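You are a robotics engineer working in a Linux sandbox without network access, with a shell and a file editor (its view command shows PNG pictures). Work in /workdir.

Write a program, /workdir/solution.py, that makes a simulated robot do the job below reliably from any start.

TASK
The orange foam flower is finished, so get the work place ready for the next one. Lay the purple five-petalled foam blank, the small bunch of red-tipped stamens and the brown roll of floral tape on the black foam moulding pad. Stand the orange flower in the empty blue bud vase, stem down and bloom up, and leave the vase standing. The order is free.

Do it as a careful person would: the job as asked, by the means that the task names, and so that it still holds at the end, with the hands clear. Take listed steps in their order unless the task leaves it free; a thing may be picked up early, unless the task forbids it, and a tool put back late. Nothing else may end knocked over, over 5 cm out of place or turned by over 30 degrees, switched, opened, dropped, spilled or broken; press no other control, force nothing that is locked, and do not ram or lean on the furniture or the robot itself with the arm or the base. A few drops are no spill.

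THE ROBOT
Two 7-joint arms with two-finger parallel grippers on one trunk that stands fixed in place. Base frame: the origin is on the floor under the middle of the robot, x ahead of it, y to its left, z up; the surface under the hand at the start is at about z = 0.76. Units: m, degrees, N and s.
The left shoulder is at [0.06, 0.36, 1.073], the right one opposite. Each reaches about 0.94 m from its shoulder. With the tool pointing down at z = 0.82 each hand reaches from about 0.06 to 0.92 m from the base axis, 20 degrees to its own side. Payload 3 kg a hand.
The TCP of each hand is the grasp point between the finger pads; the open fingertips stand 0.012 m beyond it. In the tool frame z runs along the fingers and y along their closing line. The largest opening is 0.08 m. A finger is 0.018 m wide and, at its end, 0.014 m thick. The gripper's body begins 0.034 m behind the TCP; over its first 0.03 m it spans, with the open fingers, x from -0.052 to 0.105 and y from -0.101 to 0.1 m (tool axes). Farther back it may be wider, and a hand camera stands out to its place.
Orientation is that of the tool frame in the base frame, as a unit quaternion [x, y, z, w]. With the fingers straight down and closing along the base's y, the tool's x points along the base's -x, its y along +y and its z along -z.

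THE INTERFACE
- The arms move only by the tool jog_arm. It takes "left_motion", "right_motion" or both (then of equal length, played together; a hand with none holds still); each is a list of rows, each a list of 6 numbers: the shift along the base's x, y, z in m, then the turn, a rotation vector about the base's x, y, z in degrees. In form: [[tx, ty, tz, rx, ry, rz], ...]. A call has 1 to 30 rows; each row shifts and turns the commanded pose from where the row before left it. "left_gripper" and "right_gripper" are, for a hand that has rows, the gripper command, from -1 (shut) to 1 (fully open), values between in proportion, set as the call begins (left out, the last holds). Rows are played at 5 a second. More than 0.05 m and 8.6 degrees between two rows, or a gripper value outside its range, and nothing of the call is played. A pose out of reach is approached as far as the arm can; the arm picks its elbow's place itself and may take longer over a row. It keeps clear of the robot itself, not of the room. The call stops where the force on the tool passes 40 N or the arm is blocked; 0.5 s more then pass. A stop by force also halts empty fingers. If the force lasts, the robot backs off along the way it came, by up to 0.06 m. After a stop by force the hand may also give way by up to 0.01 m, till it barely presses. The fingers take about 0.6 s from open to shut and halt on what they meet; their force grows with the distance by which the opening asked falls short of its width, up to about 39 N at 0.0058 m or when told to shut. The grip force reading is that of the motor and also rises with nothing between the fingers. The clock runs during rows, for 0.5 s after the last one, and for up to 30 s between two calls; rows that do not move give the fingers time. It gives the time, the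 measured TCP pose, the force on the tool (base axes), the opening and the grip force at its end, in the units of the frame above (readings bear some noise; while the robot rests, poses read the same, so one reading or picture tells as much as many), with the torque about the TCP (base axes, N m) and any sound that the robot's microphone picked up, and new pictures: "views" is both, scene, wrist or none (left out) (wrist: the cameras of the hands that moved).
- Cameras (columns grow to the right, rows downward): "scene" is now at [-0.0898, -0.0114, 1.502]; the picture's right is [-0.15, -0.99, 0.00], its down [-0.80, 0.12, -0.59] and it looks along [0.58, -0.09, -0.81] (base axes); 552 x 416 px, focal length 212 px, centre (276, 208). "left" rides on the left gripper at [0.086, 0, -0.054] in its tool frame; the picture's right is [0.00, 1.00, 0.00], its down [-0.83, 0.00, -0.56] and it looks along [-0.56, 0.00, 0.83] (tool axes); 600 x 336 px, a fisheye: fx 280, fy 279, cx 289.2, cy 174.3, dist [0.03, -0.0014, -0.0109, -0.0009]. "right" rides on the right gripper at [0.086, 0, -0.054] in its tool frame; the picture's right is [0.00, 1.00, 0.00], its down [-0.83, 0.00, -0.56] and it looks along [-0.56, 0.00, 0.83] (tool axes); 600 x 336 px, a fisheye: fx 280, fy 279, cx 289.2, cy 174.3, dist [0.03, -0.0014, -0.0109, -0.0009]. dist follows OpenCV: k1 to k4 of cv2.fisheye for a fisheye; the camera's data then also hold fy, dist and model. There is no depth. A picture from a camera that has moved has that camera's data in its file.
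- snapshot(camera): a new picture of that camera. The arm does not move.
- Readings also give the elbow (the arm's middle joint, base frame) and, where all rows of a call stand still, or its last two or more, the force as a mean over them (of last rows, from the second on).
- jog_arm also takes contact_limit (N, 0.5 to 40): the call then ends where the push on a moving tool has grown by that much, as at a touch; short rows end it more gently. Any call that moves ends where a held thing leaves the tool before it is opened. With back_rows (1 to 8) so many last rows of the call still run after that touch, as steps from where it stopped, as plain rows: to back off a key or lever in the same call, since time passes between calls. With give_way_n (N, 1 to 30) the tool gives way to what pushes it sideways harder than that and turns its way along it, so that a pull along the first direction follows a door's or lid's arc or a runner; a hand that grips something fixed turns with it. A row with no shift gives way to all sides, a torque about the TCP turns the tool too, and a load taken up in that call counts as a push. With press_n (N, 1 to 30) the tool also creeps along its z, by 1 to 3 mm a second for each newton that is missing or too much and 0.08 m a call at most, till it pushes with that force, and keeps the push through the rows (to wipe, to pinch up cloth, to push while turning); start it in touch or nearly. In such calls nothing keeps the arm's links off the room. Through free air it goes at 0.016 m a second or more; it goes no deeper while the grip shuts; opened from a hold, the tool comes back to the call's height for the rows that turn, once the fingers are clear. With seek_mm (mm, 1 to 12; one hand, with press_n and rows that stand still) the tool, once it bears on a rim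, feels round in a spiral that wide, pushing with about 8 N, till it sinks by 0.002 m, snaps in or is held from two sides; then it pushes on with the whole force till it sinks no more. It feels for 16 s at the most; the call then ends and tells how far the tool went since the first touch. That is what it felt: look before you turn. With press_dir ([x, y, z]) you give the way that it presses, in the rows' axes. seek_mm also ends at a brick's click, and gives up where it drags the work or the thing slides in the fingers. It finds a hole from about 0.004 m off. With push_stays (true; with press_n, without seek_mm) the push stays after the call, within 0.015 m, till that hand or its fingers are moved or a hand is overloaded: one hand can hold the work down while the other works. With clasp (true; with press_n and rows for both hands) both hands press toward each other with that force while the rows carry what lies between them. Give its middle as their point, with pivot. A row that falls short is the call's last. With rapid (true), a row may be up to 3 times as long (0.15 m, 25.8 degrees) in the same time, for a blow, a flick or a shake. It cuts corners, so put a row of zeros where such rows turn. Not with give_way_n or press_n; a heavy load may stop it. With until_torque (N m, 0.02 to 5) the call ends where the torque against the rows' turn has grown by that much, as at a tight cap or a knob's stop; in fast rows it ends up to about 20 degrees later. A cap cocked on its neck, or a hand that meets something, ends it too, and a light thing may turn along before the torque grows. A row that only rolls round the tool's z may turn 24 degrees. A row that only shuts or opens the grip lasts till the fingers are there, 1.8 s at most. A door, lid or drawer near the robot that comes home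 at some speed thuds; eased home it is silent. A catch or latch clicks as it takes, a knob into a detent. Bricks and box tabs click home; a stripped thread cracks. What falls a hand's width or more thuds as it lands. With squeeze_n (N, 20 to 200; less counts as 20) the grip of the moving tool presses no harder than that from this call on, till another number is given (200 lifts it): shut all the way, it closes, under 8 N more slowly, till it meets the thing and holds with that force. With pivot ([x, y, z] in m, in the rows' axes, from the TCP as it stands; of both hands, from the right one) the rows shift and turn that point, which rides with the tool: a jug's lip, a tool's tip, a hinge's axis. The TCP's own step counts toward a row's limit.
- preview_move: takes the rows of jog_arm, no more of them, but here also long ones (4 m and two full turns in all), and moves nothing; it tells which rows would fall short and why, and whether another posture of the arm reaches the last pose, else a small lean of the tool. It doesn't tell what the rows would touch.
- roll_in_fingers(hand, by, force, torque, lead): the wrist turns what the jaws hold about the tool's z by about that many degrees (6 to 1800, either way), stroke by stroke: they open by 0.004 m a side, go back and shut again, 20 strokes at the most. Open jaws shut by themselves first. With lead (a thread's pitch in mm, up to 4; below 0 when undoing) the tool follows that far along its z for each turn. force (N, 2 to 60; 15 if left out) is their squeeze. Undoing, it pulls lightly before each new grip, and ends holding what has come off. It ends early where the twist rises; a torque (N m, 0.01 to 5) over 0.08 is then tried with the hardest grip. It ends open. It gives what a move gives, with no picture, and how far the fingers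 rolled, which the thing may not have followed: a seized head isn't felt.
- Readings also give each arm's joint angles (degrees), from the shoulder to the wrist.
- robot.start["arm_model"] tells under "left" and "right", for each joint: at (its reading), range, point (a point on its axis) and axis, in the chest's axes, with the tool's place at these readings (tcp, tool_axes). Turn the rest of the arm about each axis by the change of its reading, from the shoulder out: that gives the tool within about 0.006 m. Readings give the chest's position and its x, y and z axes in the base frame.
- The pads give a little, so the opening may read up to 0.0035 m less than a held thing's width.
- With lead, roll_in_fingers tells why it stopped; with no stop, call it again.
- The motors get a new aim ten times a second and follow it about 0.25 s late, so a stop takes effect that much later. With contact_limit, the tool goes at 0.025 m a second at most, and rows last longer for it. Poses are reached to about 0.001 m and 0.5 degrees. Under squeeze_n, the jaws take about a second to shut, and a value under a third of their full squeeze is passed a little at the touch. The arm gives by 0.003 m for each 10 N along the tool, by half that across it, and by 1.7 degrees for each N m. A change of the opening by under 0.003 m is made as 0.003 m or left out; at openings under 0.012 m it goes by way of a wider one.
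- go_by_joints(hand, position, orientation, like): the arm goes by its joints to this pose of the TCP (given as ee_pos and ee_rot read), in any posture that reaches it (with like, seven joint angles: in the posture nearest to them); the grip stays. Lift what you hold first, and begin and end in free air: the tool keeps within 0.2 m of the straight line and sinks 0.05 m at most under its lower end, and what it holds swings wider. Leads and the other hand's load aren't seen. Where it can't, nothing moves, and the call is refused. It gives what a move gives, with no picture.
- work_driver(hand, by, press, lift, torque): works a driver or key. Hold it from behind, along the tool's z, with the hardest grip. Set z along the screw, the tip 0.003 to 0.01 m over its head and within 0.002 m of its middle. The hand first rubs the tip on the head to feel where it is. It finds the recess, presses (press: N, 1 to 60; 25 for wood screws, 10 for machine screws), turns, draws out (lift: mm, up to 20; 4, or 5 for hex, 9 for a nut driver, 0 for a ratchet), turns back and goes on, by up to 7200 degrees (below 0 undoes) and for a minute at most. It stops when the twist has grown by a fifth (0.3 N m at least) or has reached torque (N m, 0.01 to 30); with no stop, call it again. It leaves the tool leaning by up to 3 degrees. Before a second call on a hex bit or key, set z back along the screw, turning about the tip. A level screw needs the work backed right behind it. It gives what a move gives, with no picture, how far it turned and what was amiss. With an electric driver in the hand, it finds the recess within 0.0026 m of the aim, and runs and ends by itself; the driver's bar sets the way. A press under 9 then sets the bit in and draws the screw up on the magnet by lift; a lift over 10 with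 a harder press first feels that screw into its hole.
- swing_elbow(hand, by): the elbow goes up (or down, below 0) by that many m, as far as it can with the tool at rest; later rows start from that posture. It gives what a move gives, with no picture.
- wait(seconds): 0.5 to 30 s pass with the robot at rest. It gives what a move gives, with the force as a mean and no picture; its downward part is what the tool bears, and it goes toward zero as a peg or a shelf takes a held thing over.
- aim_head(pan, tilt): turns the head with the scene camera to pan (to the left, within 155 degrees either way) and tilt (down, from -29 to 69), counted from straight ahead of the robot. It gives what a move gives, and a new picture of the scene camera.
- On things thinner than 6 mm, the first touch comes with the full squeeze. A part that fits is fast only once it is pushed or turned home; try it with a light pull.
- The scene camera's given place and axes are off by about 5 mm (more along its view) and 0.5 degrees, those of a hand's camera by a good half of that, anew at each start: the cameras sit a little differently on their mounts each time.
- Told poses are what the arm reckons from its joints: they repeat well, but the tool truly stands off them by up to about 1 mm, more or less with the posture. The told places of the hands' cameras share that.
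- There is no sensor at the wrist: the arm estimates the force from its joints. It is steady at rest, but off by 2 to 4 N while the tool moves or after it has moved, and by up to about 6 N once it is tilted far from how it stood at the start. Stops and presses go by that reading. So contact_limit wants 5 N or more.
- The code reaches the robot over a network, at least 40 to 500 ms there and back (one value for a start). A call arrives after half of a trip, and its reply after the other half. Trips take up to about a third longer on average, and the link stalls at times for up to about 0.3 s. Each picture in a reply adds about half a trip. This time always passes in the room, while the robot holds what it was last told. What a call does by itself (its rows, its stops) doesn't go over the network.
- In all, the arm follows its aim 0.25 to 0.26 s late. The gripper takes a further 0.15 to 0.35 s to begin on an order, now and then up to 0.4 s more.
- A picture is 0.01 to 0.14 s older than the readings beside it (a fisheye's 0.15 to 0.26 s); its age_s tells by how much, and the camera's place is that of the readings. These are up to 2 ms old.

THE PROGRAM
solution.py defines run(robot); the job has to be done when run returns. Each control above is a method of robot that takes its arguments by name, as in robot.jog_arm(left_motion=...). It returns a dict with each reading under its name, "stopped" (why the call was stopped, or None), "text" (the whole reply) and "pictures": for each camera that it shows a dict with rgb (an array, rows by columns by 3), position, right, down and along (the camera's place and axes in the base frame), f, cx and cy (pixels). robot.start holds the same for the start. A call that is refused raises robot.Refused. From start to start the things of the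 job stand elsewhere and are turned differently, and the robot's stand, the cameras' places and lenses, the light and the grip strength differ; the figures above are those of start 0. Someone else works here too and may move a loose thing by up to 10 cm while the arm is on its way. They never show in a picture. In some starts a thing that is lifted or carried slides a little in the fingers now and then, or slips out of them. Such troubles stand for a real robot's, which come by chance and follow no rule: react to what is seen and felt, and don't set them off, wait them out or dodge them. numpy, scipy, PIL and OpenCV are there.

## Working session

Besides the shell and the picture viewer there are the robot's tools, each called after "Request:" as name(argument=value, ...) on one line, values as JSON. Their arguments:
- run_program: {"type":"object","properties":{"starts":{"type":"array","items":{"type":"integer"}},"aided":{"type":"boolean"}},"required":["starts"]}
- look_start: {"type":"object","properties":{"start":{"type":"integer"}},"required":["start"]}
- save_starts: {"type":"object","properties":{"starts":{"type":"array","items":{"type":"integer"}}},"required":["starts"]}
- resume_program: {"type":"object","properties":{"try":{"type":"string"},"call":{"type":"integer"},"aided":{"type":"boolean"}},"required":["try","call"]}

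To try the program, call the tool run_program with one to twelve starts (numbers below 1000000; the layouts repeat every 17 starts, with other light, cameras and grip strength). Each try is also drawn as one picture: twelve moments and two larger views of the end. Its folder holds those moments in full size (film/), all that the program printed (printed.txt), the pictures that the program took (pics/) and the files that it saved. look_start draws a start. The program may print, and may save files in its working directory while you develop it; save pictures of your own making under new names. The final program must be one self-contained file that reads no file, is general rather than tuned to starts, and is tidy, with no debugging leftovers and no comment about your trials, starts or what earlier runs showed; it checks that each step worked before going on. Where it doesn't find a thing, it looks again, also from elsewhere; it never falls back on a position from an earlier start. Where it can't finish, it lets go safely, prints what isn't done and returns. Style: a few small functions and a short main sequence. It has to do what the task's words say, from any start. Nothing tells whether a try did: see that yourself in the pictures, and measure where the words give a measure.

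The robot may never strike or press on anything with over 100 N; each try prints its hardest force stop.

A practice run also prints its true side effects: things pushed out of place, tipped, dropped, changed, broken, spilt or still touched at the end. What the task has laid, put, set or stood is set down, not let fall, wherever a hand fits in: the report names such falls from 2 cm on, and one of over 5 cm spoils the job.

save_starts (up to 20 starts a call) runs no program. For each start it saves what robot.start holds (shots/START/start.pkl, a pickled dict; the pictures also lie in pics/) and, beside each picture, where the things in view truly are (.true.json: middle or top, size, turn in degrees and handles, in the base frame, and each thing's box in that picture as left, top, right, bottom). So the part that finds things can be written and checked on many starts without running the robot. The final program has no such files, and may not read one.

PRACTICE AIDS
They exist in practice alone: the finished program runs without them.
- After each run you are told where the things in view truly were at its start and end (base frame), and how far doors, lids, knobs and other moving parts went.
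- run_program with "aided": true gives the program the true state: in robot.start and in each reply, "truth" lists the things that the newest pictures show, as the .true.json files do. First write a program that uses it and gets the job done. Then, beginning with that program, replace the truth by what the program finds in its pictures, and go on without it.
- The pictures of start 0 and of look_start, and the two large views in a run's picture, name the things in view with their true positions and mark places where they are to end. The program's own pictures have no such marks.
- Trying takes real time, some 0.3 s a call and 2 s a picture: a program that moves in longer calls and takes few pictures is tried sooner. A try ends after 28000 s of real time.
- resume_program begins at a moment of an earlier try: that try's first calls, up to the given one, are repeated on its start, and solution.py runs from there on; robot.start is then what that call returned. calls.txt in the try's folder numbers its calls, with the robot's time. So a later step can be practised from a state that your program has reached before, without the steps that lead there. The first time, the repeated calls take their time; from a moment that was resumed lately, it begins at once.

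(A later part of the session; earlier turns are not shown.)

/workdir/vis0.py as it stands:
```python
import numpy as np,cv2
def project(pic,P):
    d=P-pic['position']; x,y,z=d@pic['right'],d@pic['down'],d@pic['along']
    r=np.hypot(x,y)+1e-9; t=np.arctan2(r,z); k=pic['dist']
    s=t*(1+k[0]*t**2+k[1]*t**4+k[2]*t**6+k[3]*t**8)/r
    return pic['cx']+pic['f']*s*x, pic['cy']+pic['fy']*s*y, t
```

```bash
cd /workdir && cat main.py && cat hook.py
```

```text
"""Lays the purple blank, the stamens and the brown tape on the moulding pad and stands the orange flower in the vase.

Things are found by projecting small point models of them into the pictures of the hand cameras.
A pose on the table is (x, y, yaw). Units are metres, degrees and newtons, in the base frame.
"""
from collections import namedtuple

import cv2
import numpy as np
from scipy.ndimage import map_coordinates
from scipy.spatial.transform import Rotation

TABLE = 0.76
PAD_TOP = TABLE + 0.008
PAD_HALF = np.array([0.0665, 0.097])
VASE_MOUTH = TABLE + 0.102
STEM = 0.125  # from the flower's grip point to the end of its stem
CARRY = TABLE + 0.05
HIGH = TABLE + 0.29  # the fingertips clear everything on the table
UP = np.array([0.0, 0.0, 1.0])
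CAMERA_ON_TOOL = [0.086, 0, -0.054]
RIGHT_SHOULDER = np.array([0.06, -0.36])
EASY_POSTURE = [0, -25, 0, 145, 0, 60, 0]
TRIES = 6

# The jaws' opening to go in with, to close to, the least that shows a hold, and to let go with.
Jaws = namedtuple("Jaws", "wide shut holding loose")
JAWS = {
    "purple blank": Jaws(0.018, 0, 0.0006, 0.028),
    "stamens": Jaws(0.043, 0.022, 0.0243, 0.036),
    "tape roll": Jaws(0.03, 0, 0.004, 0.018),
    "flower": Jaws(0.04, 0, 0.0004, 0.07),
}
# Each thing's preferred spot in the pad's frame, the radius it needs there, and the grip point from that spot.
SPOTS = {
    "purple blank": ([-0.031, -0.018, 0], 0.03, [0, 0, 0]),
    "stamens": ([0, -0.072, 0], 0.017, [0, 0, 0]),
    "tape roll": ([0.029, -0.004, 0], 0.032, [0, -0.029, 0]),
}


class Failure(Exception):
    """A step did not work."""


# Geometry

def heading(degrees):
    angle = np.radians(degrees)
    return np.stack([np.cos(angle), np.sin(angle), 0 * angle], -1)


def attitude(yaw, pitch):
    """The fingers point down, swung by pitch toward the heading yaw; the camera is behind them."""
    return Rotation.from_euler("ZY", [yaw, 180 - pitch], degrees=True)


def at(place, z):
    return np.array([place[0], place[1], z])


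def grid(*axes):
    return np.stack(np.meshgrid(*axes, indexing="ij"), -1).reshape(-1, len(axes))


def arcs(radii, heights, angles=np.arange(0, 360, 20)):
    radius, z, angle = grid(radii, heights, angles).T
    return radius[:, None] * heading(angle) + z[:, None] * UP


def outline(half, z):
    corners = np.c_[half * [[1, 1], [1, -1], [-1, -1], [-1, 1], [1, 1]], [z] * 5]
    return np.linspace(corners[:-1], corners[1:], 12).reshape(-1, 3)


def placed(points, poses, z):
    """The points of a model at each of the poses, as an array of poses by points by 3."""
    poses, points = np.atleast_2d(poses)[:, None], np.atleast_2d(points)
    turned = points[:, :1] * heading(poses[..., 2]) + points[:, 1:2] * heading(poses[..., 2] + 90)
    return poses * [1, 1, 0] + turned + (points[:, 2:] + z) * UP


# Seeing

# The turn after which a thing looks the same, the least score that counts, and the cue that its points show.
Model = namedtuple("Model", "period least parts")
PETALS = np.arange(0, 360, 72)
VASE_WALL = np.vstack([arcs([r], [z]) for r, z in ((.018, .006), (.02, .025), (.017, .055), (.013, .085), (.012, .1))])
MODELS = {
    "pad": Model(180, 0.8, [
        ("dark", outline(PAD_HALF - 0.012, 0.008)),
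        ("dark", outline(PAD_HALF - 0.003, 0.008)),
        ("not dark", outline(PAD_HALF + 0.005, 0.006))]),
    "vase": Model(0, 0.65, [
        ("blue", arcs([0.005], [0.02, 0.05, 0.08], PETALS)),
        ("blue", VASE_WALL)]),
    "flower": Model(360, 0.7, [
        ("orange", grid([0.024, 0.03, 0.036], np.linspace(-0.018, 0.018, 5), [0.027, 0.04])),
        ("stem", np.linspace([-0.12, 0, 0.003], [0, 0, 0.02], 30)),
        ("not orange", grid([0.002, 0.056], [-0.015, 0.015], [0.025]))]),
    "standing flower": Model(360, 0.65, [
        ("orange", arcs([0.006, 0.014], [0.172], PETALS) + [0.028, 0, 0]),
        ("blue", VASE_WALL)]),
    "purple blank": Model(72, 0.7, [
        ("purple", arcs([0.008], [0])),
        ("purple", arcs([0.02, 0.028], [0], np.r_[PETALS - 3, PETALS + 3])),
        ("not purple", np.vstack([arcs([0.026], [0], PETALS + 36), arcs([0.034], [0], PETALS)]))]),
    "tape roll": Model(0, 0.7, [
        ("brown", arcs([0.026, 0.031], [0.003, 0.012])),
        ("not brown", arcs([0.014, 0.043], [0.006]))]),
    "stamens": Model(360, 0.6, [
        ("red", arcs([0.0205], [0.003], np.linspace(-34, 34, 11))),
        ("pale", arcs([0.004, 0.008, 0.012], [0.003], np.linspace(-22, 22, 5))),
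        ("wire", np.linspace([-0.03, 0, 0.001], [-0.001, 0, 0.002], 15)),
        ("not red", arcs([0.029], [0.003], np.linspace(-34, 34, 7))),
        ("not pale", grid([-0.012, -0.006, 0], [-0.009, 0.009], [0]))]),
}


def sample(picture, image, points, outside=0.0):
    """The image's values where the fisheye camera sees these points."""
    x, y, z = ((points - picture["position"]) @ picture[axis] for axis in ("right", "down", "along"))
    radius = np.hypot(x, y) + 1e-9
    angle = np.minimum(np.arctan2(radius, z), 1.3)
    scale = angle * np.polyval([*picture["dist"][::-1], 1], angle ** 2) / radius
    pixels = [picture["cy"] + picture["fy"] * scale * y, picture["cx"] + picture["f"] * scale * x]
    return map_coordinates(image, pixels, order=1, cval=outside)


def ramp(value, low, high):
    return np.clip((value - low) / (high - low), 0, 1)


def with_cues(picture):
    """Adds maps, from 0 to 1, of colours and thin dark lines. All is judged against the table cloth's colour."""
    log = np.log(cv2.GaussianBlur(picture["rgb"].astype(np.float32), (0, 0), 0.6) + 8)
    planes = log[..., 0] - log[..., 1], log[..., 2] - log[..., 1], log[..., 1]
    cloth = grid(np.arange(0.38, 0.8, 0.01), np.arange(-0.25, 0.25, 0.01) + picture["position"][1], [TABLE])
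    red, blue, light = (plane - np.nanmedian(sample(picture, plane, cloth, np.nan)) for plane in planes)
    thin, thick = (cv2.morphologyEx(light + (red + blue) / 2, cv2.MORPH_BLACKHAT, np.ones((n, n))) for n in (5, 11))
    cues = {
        "purple": ramp(blue, 0.08, 0.22) * ramp(blue + red, -0.02, 0.08) * ramp(blue - red, 0.05, 0.15),
        "blue": ramp(blue - red, 0.1, 0.25) * ramp(blue + red, 0.1, 0.02) * ramp(blue, -0.03, 0.04),
        "orange": ramp(blue, -0.2, -0.45) * ramp(red, 0.06, 0.18),
        "brown": ramp(blue, -0.08, -0.2) * ramp(light, -0.2, -0.45) * ramp(red, -0.12, -0.04),
        "red": ramp(red, 0.04, 0.3) * ramp(blue, -0.32, -0.2),
        "pale": ramp(red, -0.02, -0.12) * ramp(blue, -0.3, -0.2) * ramp(light, -0.9, -0.6),
        "dark": ramp(light, -0.45, -0.95),
        "stem": ramp(thick, 0.06, 0.6),
        "wire": np.maximum(ramp(thin, 0.01, 0.2), ramp(light, -0.7, -1.0)),
    }
    return {**picture, **cues, **{"not " + name: 1 - cue for name, cue in cues.items()}}


def agreement(pictures, parts):
    """From 0 to 1: how well all the parts show their cues in all the pictures."""
    means = [sample(picture, picture[cue], points).mean(-1) for cue, points in parts for picture in pictures]
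    return np.prod(means, 0) ** (1 / len(means))


def climb(score, candidates, steps):
    """The best of the candidates, refined on ever finer grids, and its score."""
    best = candidates[np.argmax(score(candidates))]
    for shrink in (1, 0.5, 0.25, 0.12):
        candidates = best + shrink * grid(*[np.linspace(-step, step, 5 if step else 1) for step in steps])
        scores = score(candidates)
        best = candidates[scores >= scores.max() - 1e-3].mean(0)
    return best, scores.max()


def best_match(pictures, name, centre, reach, z):
    """Tries the whole model, turned every way, at the spots where its first part fits best."""
    period, _, parts = MODELS[name]
    step = 0.008 if name == "pad" else 0.003
    cue, points = parts[0]
    middle = points.mean(0) * [1, 1, 0]
    spots = grid(*[np.arange(-reach, reach, step) + c for c in centre[:2]], [0])
    fits = agreement(pictures, [(cue, placed((points - middle) * [0.6, 0.6, 1] if period == 360 else points, spots, z))])
    yaws = np.arange(0, period or 1, 3) - period / 2
    poses = spots[np.argsort(-fits)[:150], None] - middle[0] * heading(yaws) + yaws[:, None] * UP
    return climb(lambda tried: agreement(pictures, [(c, placed(p, tried, z)) for c, p in parts]),
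                 poses.reshape(-1, 3), [1.4 * step, 1.4 * step, 5 if period else 0])


def locate(pictures, name, centre, reach, z=TABLE):
    """The pose of the thing within reach of the centre, resting at height z, or None."""
    pose, score = best_match(pictures, name, centre, reach, z)
    return pose if score >= MODELS[name].least else None


def stem_end(pictures, grip):
    """Where the stem that hangs from the grip point ends."""
    shares = np.linspace(0.4, 0.92, 24)[:, None]
    ends = grip + grid(np.arange(-0.02, 0.02, 0.002), np.arange(-0.06, 0.06, 0.002), [-STEM])
    end, score = climb(lambda tried: agreement(pictures, [("stem", grip + shares * (tried[:, None] - grip))]),
                       ends, [0.003, 0.003, 0])
    return end if score >= 0.35 else None


def on_pad(picture, name, pad):
    pose = locate([picture], name, pad, 0.11, PAD_TOP)
    if pose is None:
        return False
    return np.all(np.abs(heading(pad[2] + np.array([0, 90]))[:, :2] @ (pose - pad)[:2]) < PAD_HALF - 0.018)


def free_spot(picture, name, pad):
    """The bare spot on the pad that lies nearest to the thing's preferred one."""
    preferred, radius, _ = SPOTS[name]
    shifts = grid(np.arange(-0.06, 0.061, 0.003), np.arange(-0.045, 0.016, 0.003), [0])
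    spots = placed(shifts + preferred, pad, 0)[0]
    bare = agreement([picture], [("dark", placed(arcs(radius * np.array([0.4, 0.8, 1.1]), [0]), spots, PAD_TOP))])
    return spots[np.argmax(bare - 4 * np.linalg.norm(shifts, axis=1))] + pad[2] * UP


# Moving

class Hand:
    def __init__(self, robot, side):
        self.robot, self.side, self.reply = robot, side, robot.start
        self.held, self.trail = None, []

    def read(self, key):
        return np.array(self.reply[f"{self.side}_{key}"])

    @property
    def position(self):
        return self.read("ee_pos")

    def angles(self):
        _, across, along = Rotation.from_quat(self.read("ee_rot")).as_matrix().T
        yaw = (np.degrees(np.arctan2(-across[0], across[1])) + 135) % 360 - 135
        return np.array([yaw, np.degrees(np.arctan2(along @ heading(yaw), -along[2]))])

    def look(self):
        return with_cues(self.robot.snapshot(camera=self.side)["pictures"][self.side])

    def play(self, rows, opening=None, **options):
        """Plays the rows and tells why they were stopped, if they were."""
        if opening is not None:
            options[self.side + "_gripper"] = opening / 0.04 - 1
        self.reply = self.robot.jog_arm(**{self.side + "_motion": np.asarray(rows).tolist()}, **options)
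        return self.reply["stopped"]

    def stay(self, rows, opening=None, **options):
        return self.play(np.zeros((rows, 6)), opening, **options)

    def head_for(self, position, angles=None, step=0.04, **options):
        """Goes straight toward the position and the yaw and pitch; tells why it was stopped, if it was."""
        start, shift = self.angles(), position - self.position
        end = start if angles is None else np.array(angles)
        count = int(max(np.linalg.norm(shift) / step, np.linalg.norm(end - start) / 7)) + 1
        turns = [attitude(*between) for between in np.linspace(start, end, count + 1)]
        turns[0] = Rotation.from_quat(self.read("ee_rot"))
        rows = [np.r_[shift / count, (b * a.inv()).as_rotvec(degrees=True)] for a, b in zip(turns, turns[1:])]
        for first in range(0, count, 30):
            if stopped := self.play(rows[first:first + 30], **options):
                return stopped
        return None

    def move(self, position, angles=None, **options):
        """Like head_for, but it has to arrive, and with what it holds."""
        self.trail.append((self.position, self.angles()))
        stopped = self.head_for(position, angles, **options)
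        if stopped or np.linalg.norm(self.position - position) > 0.008:
            raise Failure(stopped or f"the {self.side} hand cannot reach {position.round(2)}")
        if self.held and not self.holds():
            raise Failure("it is not between the fingers")

    def touch(self, z):
        """Lowers the hand till it meets what is expected at this height."""
        self.head_for(at(self.position, z + 0.006), contact_limit=7)
        for _ in range(2):
            self.head_for(at(self.position, z - 0.006), step=0.003, contact_limit=5)
            if self.position[2] < z + 0.0012:
                return
        if self.position[2] > z + 0.004:
            raise Failure("something is in the fingers' way")

    def grip(self, name, **options):
        self.stay(5, JAWS[name].shut, **options)
        self.held, self.trail = name, []

    def holds(self):
        return self.read("opening") >= JAWS[self.held].holding and self.read("finger_force") > 5

    def let_go(self):
        self.stay(4, JAWS[self.held].loose)
        self.held = None

    def put_back(self):
        """Takes what the hand still holds back the way it came, and lets go there."""
        if self.held:
            for position, angles in reversed(self.trail):
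                if self.holds():
                    self.head_for(position, angles, contact_limit=10)
            self.let_go()

    def park(self):
        """Rises, withdraws to its own side and brings the arm into an easy posture."""
        home = np.array([0.42, 0.45 if self.side == "left" else -0.4, HIGH])
        self.head_for(at(self.position, HIGH))
        self.head_for(home, (0, 0), opening=0.08)
        try:
            self.reply = self.robot.go_by_joints(
                hand=self.side, position=home.tolist(), orientation=[0, 1, 0, 0], like=EASY_POSTURE)
        except self.robot.Refused as why:
            print(f"The {self.side} arm keeps its posture: {why}")


# The job

def view_pad(hand):
    """Finds the pad and looks at it from close by: its pose and that picture."""
    for view in grid([0.58, 0.7], [-0.08, -0.3, 0.12]):
        hand.head_for(at(view, HIGH), (0, 0))
        pad = locate([hand.look()], "pad", view + [0.15, 0], 0.22)
        if pad is not None:
            hand.head_for(at(pad, HIGH - 0.02) - [0.05, 0, 0], (0, 0))
            picture = hand.look()
            pad = locate([picture], "pad", pad, 0.12)
        if pad is not None:
            return pad, picture
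    raise Failure("the pad is nowhere to be seen")


def grip_pose(name, pose):
    """Where, and with which yaw, the hand takes the thing."""
    if name == "flower":
        return at(pose, (pose[2] + 135) % 360 - 135)
    if name == "stamens":  # across the tips of the fan, from either end
        return at(pose + 0.019 * heading(pose[2]), (pose[2] + 60) % 180 - 60)
    return at(pose + SPOTS[name][2], 0)


def hover_over(hand, name, pose):
    """Looks from close above, following the thing if it was moved: the grip pose, or None if it isn't there."""
    for _ in range(3):
        grip = grip_pose(name, pose)
        hand.move(at(grip, TABLE + (0.18 if name == "flower" else 0.11)), (grip[2], 0), opening=JAWS[name].wide)
        pose = locate([hand.look()], name, pose, 0.13)
        if pose is None:
            return None
        if np.linalg.norm((grip_pose(name, pose) - grip)[:2]) < 0.02:
            return grip_pose(name, pose)
    return None


def find(hand, name, pad):
    """Searches the table, from the front of the pad outward, and ends over the thing: its grip pose."""
    sideways = [0.15, 0.35, -0.05] if hand.side == "left" else [-0.08, -0.33, 0.12]
    for view in grid([-0.26, -0.1], sideways) + pad[:2]:
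        hand.head_for(at(hand.position, max(hand.position[2], HIGH - 0.03)))
        hand.head_for(at(view, HIGH - 0.03), (0, -12), opening=0.08)
        pose = locate([hand.look()], name, view, 0.2)
        if pose is not None and pose[0] < pad[0] + 0.07:
            grip = grip_pose(name, pose)
            hand.move(at(grip, hand.position[2]), (grip[2], 0))
            if (grip := hover_over(hand, name, pose)) is not None:
                return grip
    raise Failure("it is nowhere to be seen")


def lay_on_pad(hand, name, pad, picture):
    """Takes the thing with the fingertips on the table, carries it low and lets go just short of pressing the pad."""
    target = placed(SPOTS[name][2], free_spot(picture, name, pad), 0)[0, 0]
    lean = np.clip((np.linalg.norm(target[:2] - RIGHT_SHOULDER) - 0.78) * 280, 0, 14)
    fingertips = 0.012 * np.cos(np.radians(lean)) + 0.009 * np.sin(np.radians(lean))
    grip = find(hand, name, pad)
    hand.move(at(grip, CARRY), (grip[2], lean))
    hand.touch(TABLE + fingertips + (0.001 if name == "purple blank" else 0))
    if name == "purple blank":  # too thin to take by its edge: pinch up a fold
        hand.stay(2, press_n=6)
        hand.grip(name, press_n=6)
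    else:
        hand.grip(name)
    hand.move(at(grip, CARRY), step=0.02)
    hand.move(at(target, CARRY) - [0.15, 0, 0], (pad[2], lean))
    hand.move(at(target, CARRY))
    hand.move(at(target, PAD_TOP + fingertips + 0.01), step=0.02)
    hand.head_for(at(target, PAD_TOP + fingertips + 0.002), step=0.003, contact_limit=7)
    hand.let_go()
    hand.move(at(target, CARRY + 0.02), step=0.02)


def side_views(hand, vase):
    """Two pictures of the vase and the space above it, from different sides."""
    pictures = []
    for yaw in (75, 30):
        camera = at(vase, VASE_MOUTH + 0.215) - 0.28 * heading(yaw)
        hand.move(camera - attitude(yaw, 25).apply(CAMERA_ON_TOOL), (yaw, 25))
        pictures.append(hand.look())
    return pictures


def aim_stem(hand, watcher, vase):
    """Moves the held flower till the other hand's camera shows its stem upright over the vase's mouth."""
    for _ in range(5):
        pictures = side_views(watcher, vase)
        vase, end = locate(pictures, "vase", vase, 0.13), stem_end(pictures, hand.position)
        if vase is None or end is None:
            break
        yaw, pitch = hand.angles()
        ahead = (end - hand.position) @ heading(yaw)
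        miss = at(vase - end, 0)
        if np.linalg.norm(miss) < 0.003 and abs(ahead) < 0.012:
            hand.move(hand.position + miss)
            return
        if np.linalg.norm(miss) > 0.03:
            watcher.move(watcher.position - 0.1 * heading(30))
        swing = ahead if abs(ahead) > 0.008 else 0
        hand.move(hand.position + miss + swing * heading(yaw), (yaw, pitch - np.degrees(np.arctan2(swing, STEM))))
    raise Failure("its stem could not be lined up with the vase")


def stand_flower(hand, watcher, pad, picture):
    """Takes the flower by its stem, turns it upright and lowers it into the vase till it stands on the bottom."""
    vase = locate([picture], "vase", pad + [0, 0.15, 0], 0.22)
    if vase is None:
        vase = locate(side_views(watcher, pad + [0, 0.15, 0]), "vase", pad + [0, 0.15, 0], 0.25)
    if vase is None:
        raise Failure("the vase is nowhere to be seen")
    watcher.park()
    grip = find(hand, "flower", pad)
    hand.move(at(grip, TABLE + 0.07), (grip[2], 0))
    hand.head_for(at(grip, TABLE + 0.021), contact_limit=7)
    hand.grip("flower")
    hand.move(at(grip, TABLE + 0.06) - [0.03, 0, 0], step=0.02)
    upright, hover = (-80, 82), VASE_MOUTH + STEM + 0.035
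    hand.move(at(grip, TABLE + 0.17) + [-0.03, 0.03, 0], (-40, 40))
    hand.move(at(grip, hover) + [0, 0.06, 0], upright)
    hand.move(at(vase, hover))
    watcher.move(np.array([0.45, -0.25, HIGH + 0.03]), (30, 25))
    aim_stem(hand, watcher, vase)
    hand.trail.append((hand.position, hand.angles()))
    hand.head_for(at(hand.position, TABLE + STEM - 0.025), contact_limit=6)
    if hand.position[2] > TABLE + STEM + 0.035:
        raise Failure("its stem does not go into the vase")
    hand.let_go()
    hand.move(hand.position + attitude(*hand.angles()).apply([0, 0, -0.08]), step=0.02)


def unfinished(pad, picture):
    missing = [name for name in SPOTS if not on_pad(picture, name, pad)]
    if locate([picture], "standing flower", pad + [0, 0.15, 0], 0.22) is None:
        missing.append("flower")
    return missing


def run(robot):
    left, right = Hand(robot, "left"), Hand(robot, "right")
    tries = dict.fromkeys(JAWS, 0)
    missing = list(JAWS)
    try:
        while True:
            right.park()
            left.park()
            pad, picture = view_pad(right)
            missing = unfinished(pad, picture)
            name = min(missing, key=lambda thing: tries[thing] // 2, default=None)
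            if name is None or tries[name] == TRIES:
                break
            tries[name] += 1
            try:
                if name == "flower":
                    stand_flower(left, right, pad, picture)
                else:
                    lay_on_pad(right, name, pad, picture)
            except (Failure, robot.Refused) as why:
                print(f"{name}: {why}")
                right.put_back()
                left.put_back()
    except Failure as why:
        print(why)
    right.park()
    print("Not done: " + ", ".join(missing) if missing else "All done.")

# ---- development hook
import pickle as _pk, inspect as _insp
_PICS,_LOG=[],[]
def _look(self):
    r=self.robot.snapshot(camera=self.side); p=r["pictures"][self.side]
    _PICS.append((_insp.stack()[1].function,p,r.get("truth"),self.position,self.read("ee_rot"))); _LOG.append(f"PIC {len(_PICS)-1} {_PICS[-1][0]}")
    return with_cues(p)
Hand.look=_look
_bm=best_match
def best_match(pictures,name,centre,reach,z):
    q,s=_bm(pictures,name,centre,reach,z); _LOG.append(f"   {name} {q.round(4).tolist()} {s:.2f}"); return q,s
_se=stem_end
def stem_end(pictures,grip):
    e=_se(pictures,grip); _LOG.append(f"   stem_end {None if e is None else (e-grip).round(4)} grip {grip}"); return e
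_play=Hand.play
def _p(self,rows,opening=None,**o):
    st=_play(self,rows,opening,**o); r=self.reply; h=self.side
    _LOG.append(f"{r['time_s']:.0f} {h[0]} {'/'.join(f.function for f in _insp.stack()[1:4][::-1])} {r[h+'_ee_pos']} a{self.angles().round(0)} F{r[h+'_force']} o{r[h+'_opening']} {r[h+'_finger_force']} q{np.round(r[h+'_joint angles']).astype(int).tolist()} {'STOP '+st[:110] if st else ''} {r.get('sound') or ''}")
    return st
Hand.play=_p
_run=run
def run(robot):
    try: _run(robot)
    finally:
        _pk.dump(_PICS,open('data.pkl','wb')); open('log.txt','w').write('\n'.join(_LOG)+'\n')
```

```bash
cd /workdir && cat ev.py data.py dm.py && ls runs && cat runs/014_*/log.txt | head -80
```

```text
import data,numpy as np,cv2,time,sys
import main as M
from vis0 import project
np.set_printoptions(precision=2,suppress=True,linewidth=200)
def truths(t):
    out={}
    for x in t or []:
        if 'centre' not in x: continue
        C=np.array(x['centre']); nm=x['name']
        if nm=='floral tape roll' and abs(x['size'][0]-0.065)<.002 and C[0]<0.7 and C[2]<0.768: out['tape roll']=np.r_[C[:2],0]
        if nm=='moulding pad': c=np.array(x['corners']); d=c[0]-c[3]; out['pad']=np.r_[c.mean(0)[:2],np.degrees(np.arctan2(d[1],d[0]))]
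        if nm=='foam flower blank' and 'lies_open' in x and C[2]<0.7612 and C[0]<0.72 and C[1]<0.05: out['purple blank']=np.r_[C[:2],0]
        if nm=='foam flower' and abs(x['size'][2]-.174)<.002 and x['tilt']>70 and C[2]<.78: out['flower']=np.r_[(C+0.038*M.heading(x['yaw']+90))[:2],x['yaw']+90]
        if nm=='bud vase' and abs(x['size'][2]-.1)<.002: out['vase']=np.r_[C[:2],0]
        if nm=='stamen bunch' and C[0]<0.7 and C[2]<.766: out['stamens']=np.r_[(C+0.008*M.heading(x['yaw']+90))[:2],x['yaw']+90]
    return out
def items(which):
    if which.startswith('s'):
        for n,p,t in data.starts(): yield n,'start',p,t
    for pat in which.split(',')[1:]:
        for n,tag,p,t,r in data.runs(f'runs/{pat}*'):
            if tag not in('held','over_pad','blank_laid','flower_held','flower_near','stamens_near'): yield n,tag,p,t
if __name__=='__main__':
  res={}
  for n,tag,p,t in items(sys.argv[1]):
    p=M.with_cues(p); T=truths(t)
    for name in sys.argv[2].split(','):
        name={'blank':'purple blank','tape':'tape roll'}.get(name,name)
        cx=p['position'][0]+0.1 if name not in('pad','vase') else 0.75
        t0=time.time(); q,s=M.best_match([p],name,(cx,p['position'][1]),0.22,0.76); dt=time.time()-t0
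        vis=False
        if name in T:
            pts=np.vstack([M.placed(x,T[name][None],0.76)[0] for _,x in M.MODELS[name].parts]); u,v,_=project(p,pts)
            vis=(np.hypot(u-290,v-174)<270).all() and v.min()>0 and v.max()<240 and abs(T[name][1]-p['position'][1])<0.2 and abs(T[name][0]-cx)<0.2
            e=(q-T[name])*[1000,1000,1]; sp=M.MODELS[name].period or 1; e[2]=(e[2]+sp/2)%sp-sp/2
        ok=name in T and np.hypot(*e[:2])<15
        res.setdefault(name,[]).append((n,tag,vis,ok,float(s),e if name in T else None,q,dt))
  for name,r in res.items():
    g=[x for x in r if x[2] and x[3]]; E=np.array([x[5] for x in g]); S=np.array([x[4] for x in g])
    print(name,'n',len(g),'score min/p10/med',np.percentile(S,[0,10,50]),'err mean',E.mean(0),'sd',E.std(0),'max',abs(E).max(0),'t %.2f'%np.mean([x[7] for x in r]))
    print('  low:',[(x[0],x[1],round(x[4],2)) for x in sorted(g,key=lambda x:x[4])[:3]],' missed:',[(x[0],x[1],round(x[4],2)) for x in r if x[2] and not x[3]][:8])
    print('  false:',[(x[0],x[1],round(x[4],2),x[6].round(2).tolist()) for x in sorted([x for x in r if not x[3]],key=lambda x:-x[4])[:5]])
import pickle,json,glob,numpy as np,cv2
def starts():
    for d in sorted(glob.glob('shots/*'),key=lambda s:int(s.split('/')[1])):
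        s=pickle.load(open(d+'/start.pkl','rb'))
        for cam in ('left','right'):
            t=json.load(open(glob.glob(f'{d}/pics/*_{cam}.true.json')[0]))
            yield d.split("/")[1]+cam[0], s["pictures"][cam], t["things"]
def runs(pat):
    for d in sorted(glob.glob(pat)):
        for i,(tag,p,t,*rest) in enumerate(pickle.load(open(d+'/data.pkl','rb'))):
            yield f"{d.split('/')[1].replace('_start','/')}:{i}",tag,p,t,rest
import sys,pickle,cv2,numpy as np
out,cols,sc=sys.argv[1],int(sys.argv[2]),float(sys.argv[3]); tags=sys.argv[4].split(','); ims=[]
for d in sys.argv[5:]:
    for i,(tag,p,*_) in enumerate(pickle.load(open(d+'/data.pkl','rb'))):
        if tag in tags or str(i) in tags or tags==['all']:
            im=cv2.resize(p['rgb'][::-1,::-1,::-1],None,fx=sc,fy=sc,interpolation=cv2.INTER_AREA); t=f"{d.split('start')[1]}:{i} {tag}"
            cv2.putText(im,t,(3,im.shape[0]-4),0,0.4,(0,0,0),3);cv2.putText(im,t,(3,im.shape[0]-4),0,0.4,(255,255,255),1); ims.append(im)
while len(ims)%cols: ims.append(np.zeros_like(ims[0]))
cv2.imwrite(out,np.vstack([np.hstack(ims[i:i+cols]) for i in range(0,len(ims),cols)]))
002_start0
003_start0
003_start1
003_start2
003_start3
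003_start4
003_start5
004_start6
005_start0
006_start15
006_start2
006_start7
007_start12
007_start7
008_start15
008_start7
009_start12
009_start15
009_start3
009_start7
010_start15
010_start3
010_start7
011_start15
011_start7
012_start19
012_start24
012_start32
013_start24
013_start32
014_start19
014_start20
014_start32
(0.024, 0.009) z0.7738 o0.0081 0.1 held z0.799 top0.808 low0.791 open0.8 -> d[0.001 0.001 0.004] ridge0.014 open0.93
(0.018, 0.0045) z0.7763 o0.005 0.3 held z0.797 top0.806 low0.788 open0.78 -> d[-0.001  0.001  0.004] ridge0.013 open0.89
(0.022, 0.006) z0.778 o0.0056 0.5 held z0.798 top0.81 low0.788 open0.67 -> d[0.    0.    0.005] ridge0.014 open0.87
(0.02, 0.008) z0.7775 o0.0073 0.1 held z0.797 top0.806 low0.79 open0.9 -> d[ 0.001 -0.001  0.004] ridge0.012 open0.94
(0.018, 0.005) z0.7739 o0.0043 0.2 held z0.798 top0.806 low0.788 open0.8 -> d[ 0.001 -0.001  0.003] ridge0.010 open0.96
(0.02, 0.007) z0.7764 o0.007 0.0 held z0.797 top0.806 low0.789 open0.81 -> d[-0.001  0.001  0.003] ridge0.012 open0.96
(0.016, 0.004) z0.7774 o0.0043 0.5 held z0.797 top0.807 low0.785 open0.81 -> d[0.001 0.    0.003] ridge0.010 open0.97
(0.022, 0.008) z0.777 o0.0082 0.0 held z0.791 top0.818 low0.765 open0.4 -> d[ 0.002 -0.002  0.005] ridge0.014 open0.9
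(0.02, 0.007) z0.7738 o0.0072 0.2 held z0.798 top0.807 low0.788 open0.81 -> d[ 0.    -0.001  0.005] ridge0.014 open0.93
(0.024, 0.009) z0.7764 o0.008 0.0 held z0.799 top0.808 low0.79 open0.8 -> d[-0.001 -0.001  0.004] ridge0.013 open0.9
(0.018, 0.0045) z0.7781 o0.0042 1.4 held z0.797 top0.809 low0.786 open0.74 -> d[0.001 0.001 0.004] ridge0.011 open0.93
(0.026, 0.011) z0.7781 o0.0106 0.0 held z0.801 top0.81 low0.79 open0.75 -> d[0.002 0.    0.004] ridge0.010 open1.0
```

```bash
cd /workdir && grep -n -E "PIC|purple" runs/012_start19/log.txt | head -60; python3 dm.py v/a.png 3 0.7 find,hover_over runs/012_start19
```

```text
6:PIC 0 view_pad
9:PIC 1 view_pad
11:   purple blank [0.5957, -0.0667, -36.0] 0.00
17:PIC 2 find
18:   purple blank [0.4961, -0.0532, 10.02] 0.38
21:PIC 3 find
22:   purple blank [0.5905, -0.4724, 1.9792] 0.46
25:PIC 4 find
26:   purple blank [0.5028, -0.038, -26.0985] 0.68
29:PIC 5 find
30:   purple blank [0.5005, -0.0537, 7.9125] 0.95
33:PIC 6 hover_over
34:   purple blank [0.4839, -0.0435, -26.375] 0.27
37:PIC 7 find
38:   purple blank [0.51, -0.0799, 9.6] 0.50
41:PIC 8 find
42:   purple blank [0.5029, -0.0377, -25.9377] 0.31
48:PIC 9 view_pad
51:PIC 10 view_pad
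53:   purple blank [0.5972, -0.0676, -36.0] 0.00
59:PIC 11 find
60:   purple blank [0.5006, -0.0551, 7.3292] 0.81
63:PIC 12 hover_over
64:   purple blank [0.5003, -0.0532, 7.9261] 0.68
67:PIC 13 find
68:   purple blank [0.6041, -0.4883, -32.6477] 0.46
71:PIC 14 find
72:   purple blank [0.5039, -0.0376, -27.1042] 0.49
75:PIC 15 find
76:   purple blank [0.4958, -0.0538, 8.9133] 0.32
79:PIC 16 find
80:   purple blank [0.5097, -0.0807, 9.7386] 0.49
83:PIC 17 find
84:   purple blank [0.5032, -0.0382, -27.8083] 0.50
90:PIC 18 view_pad
93:PIC 19 view_pad
95:   purple blank [0.5961, -0.066, -36.0] 0.00
101:PIC 20 find
105:PIC 21 find
109:PIC 22 hover_over
127:PIC 23 view_pad
130:PIC 24 view_pad
132:   purple blank [0.5966, -0.0674, -36.0] 0.00
138:PIC 25 find
142:PIC 26 hover_over
160:PIC 27 view_pad
163:PIC 28 view_pad
165:   purple blank [0.5959, -0.067, -36.0] 0.00
174:PIC 29 find
178:PIC 30 hover_over
189:PIC 31 side_views
191:PIC 32 side_views
196:PIC 33 side_views
198:PIC 34 side_views
210:PIC 35 view_pad
213:PIC 36 view_pad
215:   purple blank [0.5966, -0.0674, -36.0] 0.00
221:PIC 37 find
222:   purple blank [0.5004, -0.0541, 9.112] 0.85
225:PIC 38 hover_over
```

View /workdir/v/a.png

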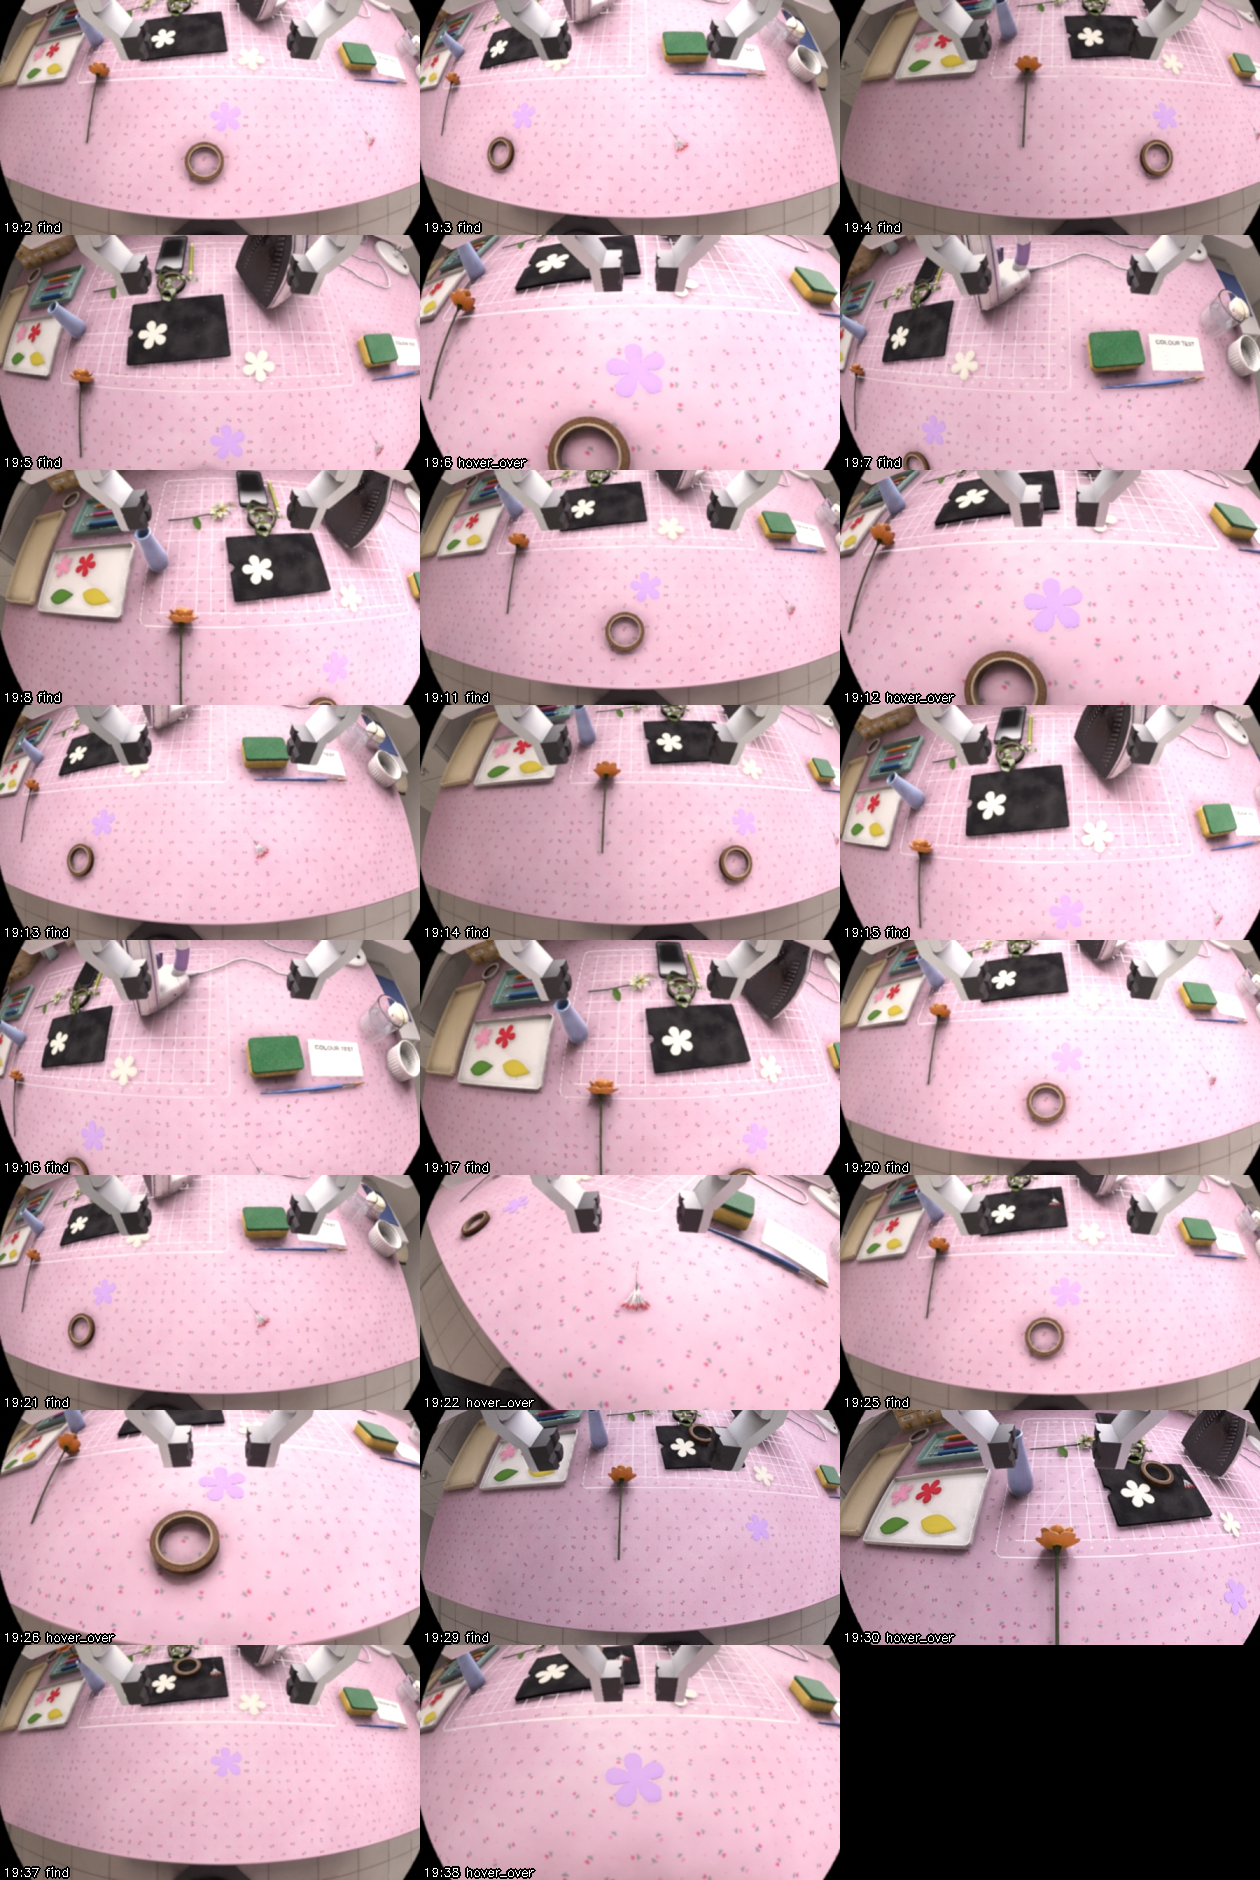

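Request:
save_starts(starts=[40,41,42,43,44,45,46,47,48,49,50,51,52,53,54,55,56,57,58,59])

```text
shots/40: start.pkl, pics/000_scene.true.json, pics/000_right.true.json, pics/000_left.true.json
shots/41: start.pkl, pics/000_scene.true.json, pics/000_right.true.json, pics/000_left.true.json
shots/42: start.pkl, pics/000_scene.true.json, pics/000_right.true.json, pics/000_left.true.json
shots/43: start.pkl, pics/000_scene.true.json, pics/000_right.true.json, pics/000_left.true.json
shots/44: start.pkl, pics/000_scene.true.json, pics/000_right.true.json, pics/000_left.true.json
shots/45: start.pkl, pics/000_scene.true.json, pics/000_right.true.json, pics/000_left.true.json
shots/46: start.pkl, pics/000_scene.true.json, pics/000_right.true.json, pics/000_left.true.json
shots/47: start.pkl, pics/000_scene.true.json, pics/000_right.true.json, pics/000_left.true.json
shots/48: start.pkl, pics/000_scene.true.json, pics/000_right.true.json, pics/000_left.true.json
shots/49: start.pkl, pics/000_scene.true.json, pics/000_right.true.json, pics/000_left.true.json
shots/50: start.pkl, pics/000_scene.true.json, pics/000_right.true.json, pics/000_left.true.json
shots/51: start.pkl, pics/000_scene.true.json, pics/000_right.true.json, pics/000_left.true.json
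shots/52: start.pkl, pics/000_scene.true.json, pics/000_right.true.json, pics/000_left.true.json
shots/53: start.pkl, pics/000_scene.true.json, pics/000_right.true.json, pics/000_left.true.json
shots/54: start.pkl, pics/000_scene.true.json, pics/000_right.true.json, pics/000_left.true.json
shots/55: start.pkl, pics/000_scene.true.json, pics/000_right.true.json, pics/000_left.true.json
shots/56: start.pkl, pics/000_scene.true.json, pics/000_right.true.json, pics/000_left.true.json
shots/57: start.pkl, pics/000_scene.true.json, pics/000_right.true.json, pics/000_left.true.json
shots/58: start.pkl, pics/000_scene.true.json, pics/000_right.true.json, pics/000_left.true.json
shots/59: start.pkl, pics/000_scene.true.json, pics/000_right.true.json, pics/000_left.true.json
```

Request:
save_starts(starts=[60,61,62,63,64,65,66,67,68,69,70,71,72,73,74,75,76,77,78,79])

```text
shots/60: start.pkl, pics/000_scene.true.json, pics/000_right.true.json, pics/000_left.true.json
shots/61: start.pkl, pics/000_scene.true.json, pics/000_right.true.json, pics/000_left.true.json
shots/62: start.pkl, pics/000_scene.true.json, pics/000_right.true.json, pics/000_left.true.json
shots/63: start.pkl, pics/000_scene.true.json, pics/000_right.true.json, pics/000_left.true.json
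shots/64: start.pkl, pics/000_scene.true.json, pics/000_right.true.json, pics/000_left.true.json
shots/65: start.pkl, pics/000_scene.true.json, pics/000_right.true.json, pics/000_left.true.json
shots/66: start.pkl, pics/000_scene.true.json, pics/000_right.true.json, pics/000_left.true.json
shots/67: start.pkl, pics/000_scene.true.json, pics/000_right.true.json, pics/000_left.true.json
shots/68: start.pkl, pics/000_scene.true.json, pics/000_right.true.json, pics/000_left.true.json
shots/69: start.pkl, pics/000_scene.true.json, pics/000_right.true.json, pics/000_left.true.json
shots/70: start.pkl, pics/000_scene.true.json, pics/000_right.true.json, pics/000_left.true.json
shots/71: start.pkl, pics/000_scene.true.json, pics/000_right.true.json, pics/000_left.true.json
shots/72: start.pkl, pics/000_scene.true.json, pics/000_right.true.json, pics/000_left.true.json
shots/73: start.pkl, pics/000_scene.true.json, pics/000_right.true.json, pics/000_left.true.json
shots/74: start.pkl, pics/000_scene.true.json, pics/000_right.true.json, pics/000_left.true.json
shots/75: start.pkl, pics/000_scene.true.json, pics/000_right.true.json, pics/000_left.true.json
shots/76: start.pkl, pics/000_scene.true.json, pics/000_right.true.json, pics/000_left.true.json
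shots/77: start.pkl, pics/000_scene.true.json, pics/000_right.true.json, pics/000_left.true.json
shots/78: start.pkl, pics/000_scene.true.json, pics/000_right.true.json, pics/000_left.true.json
shots/79: start.pkl, pics/000_scene.true.json, pics/000_right.true.json, pics/000_left.true.json
```

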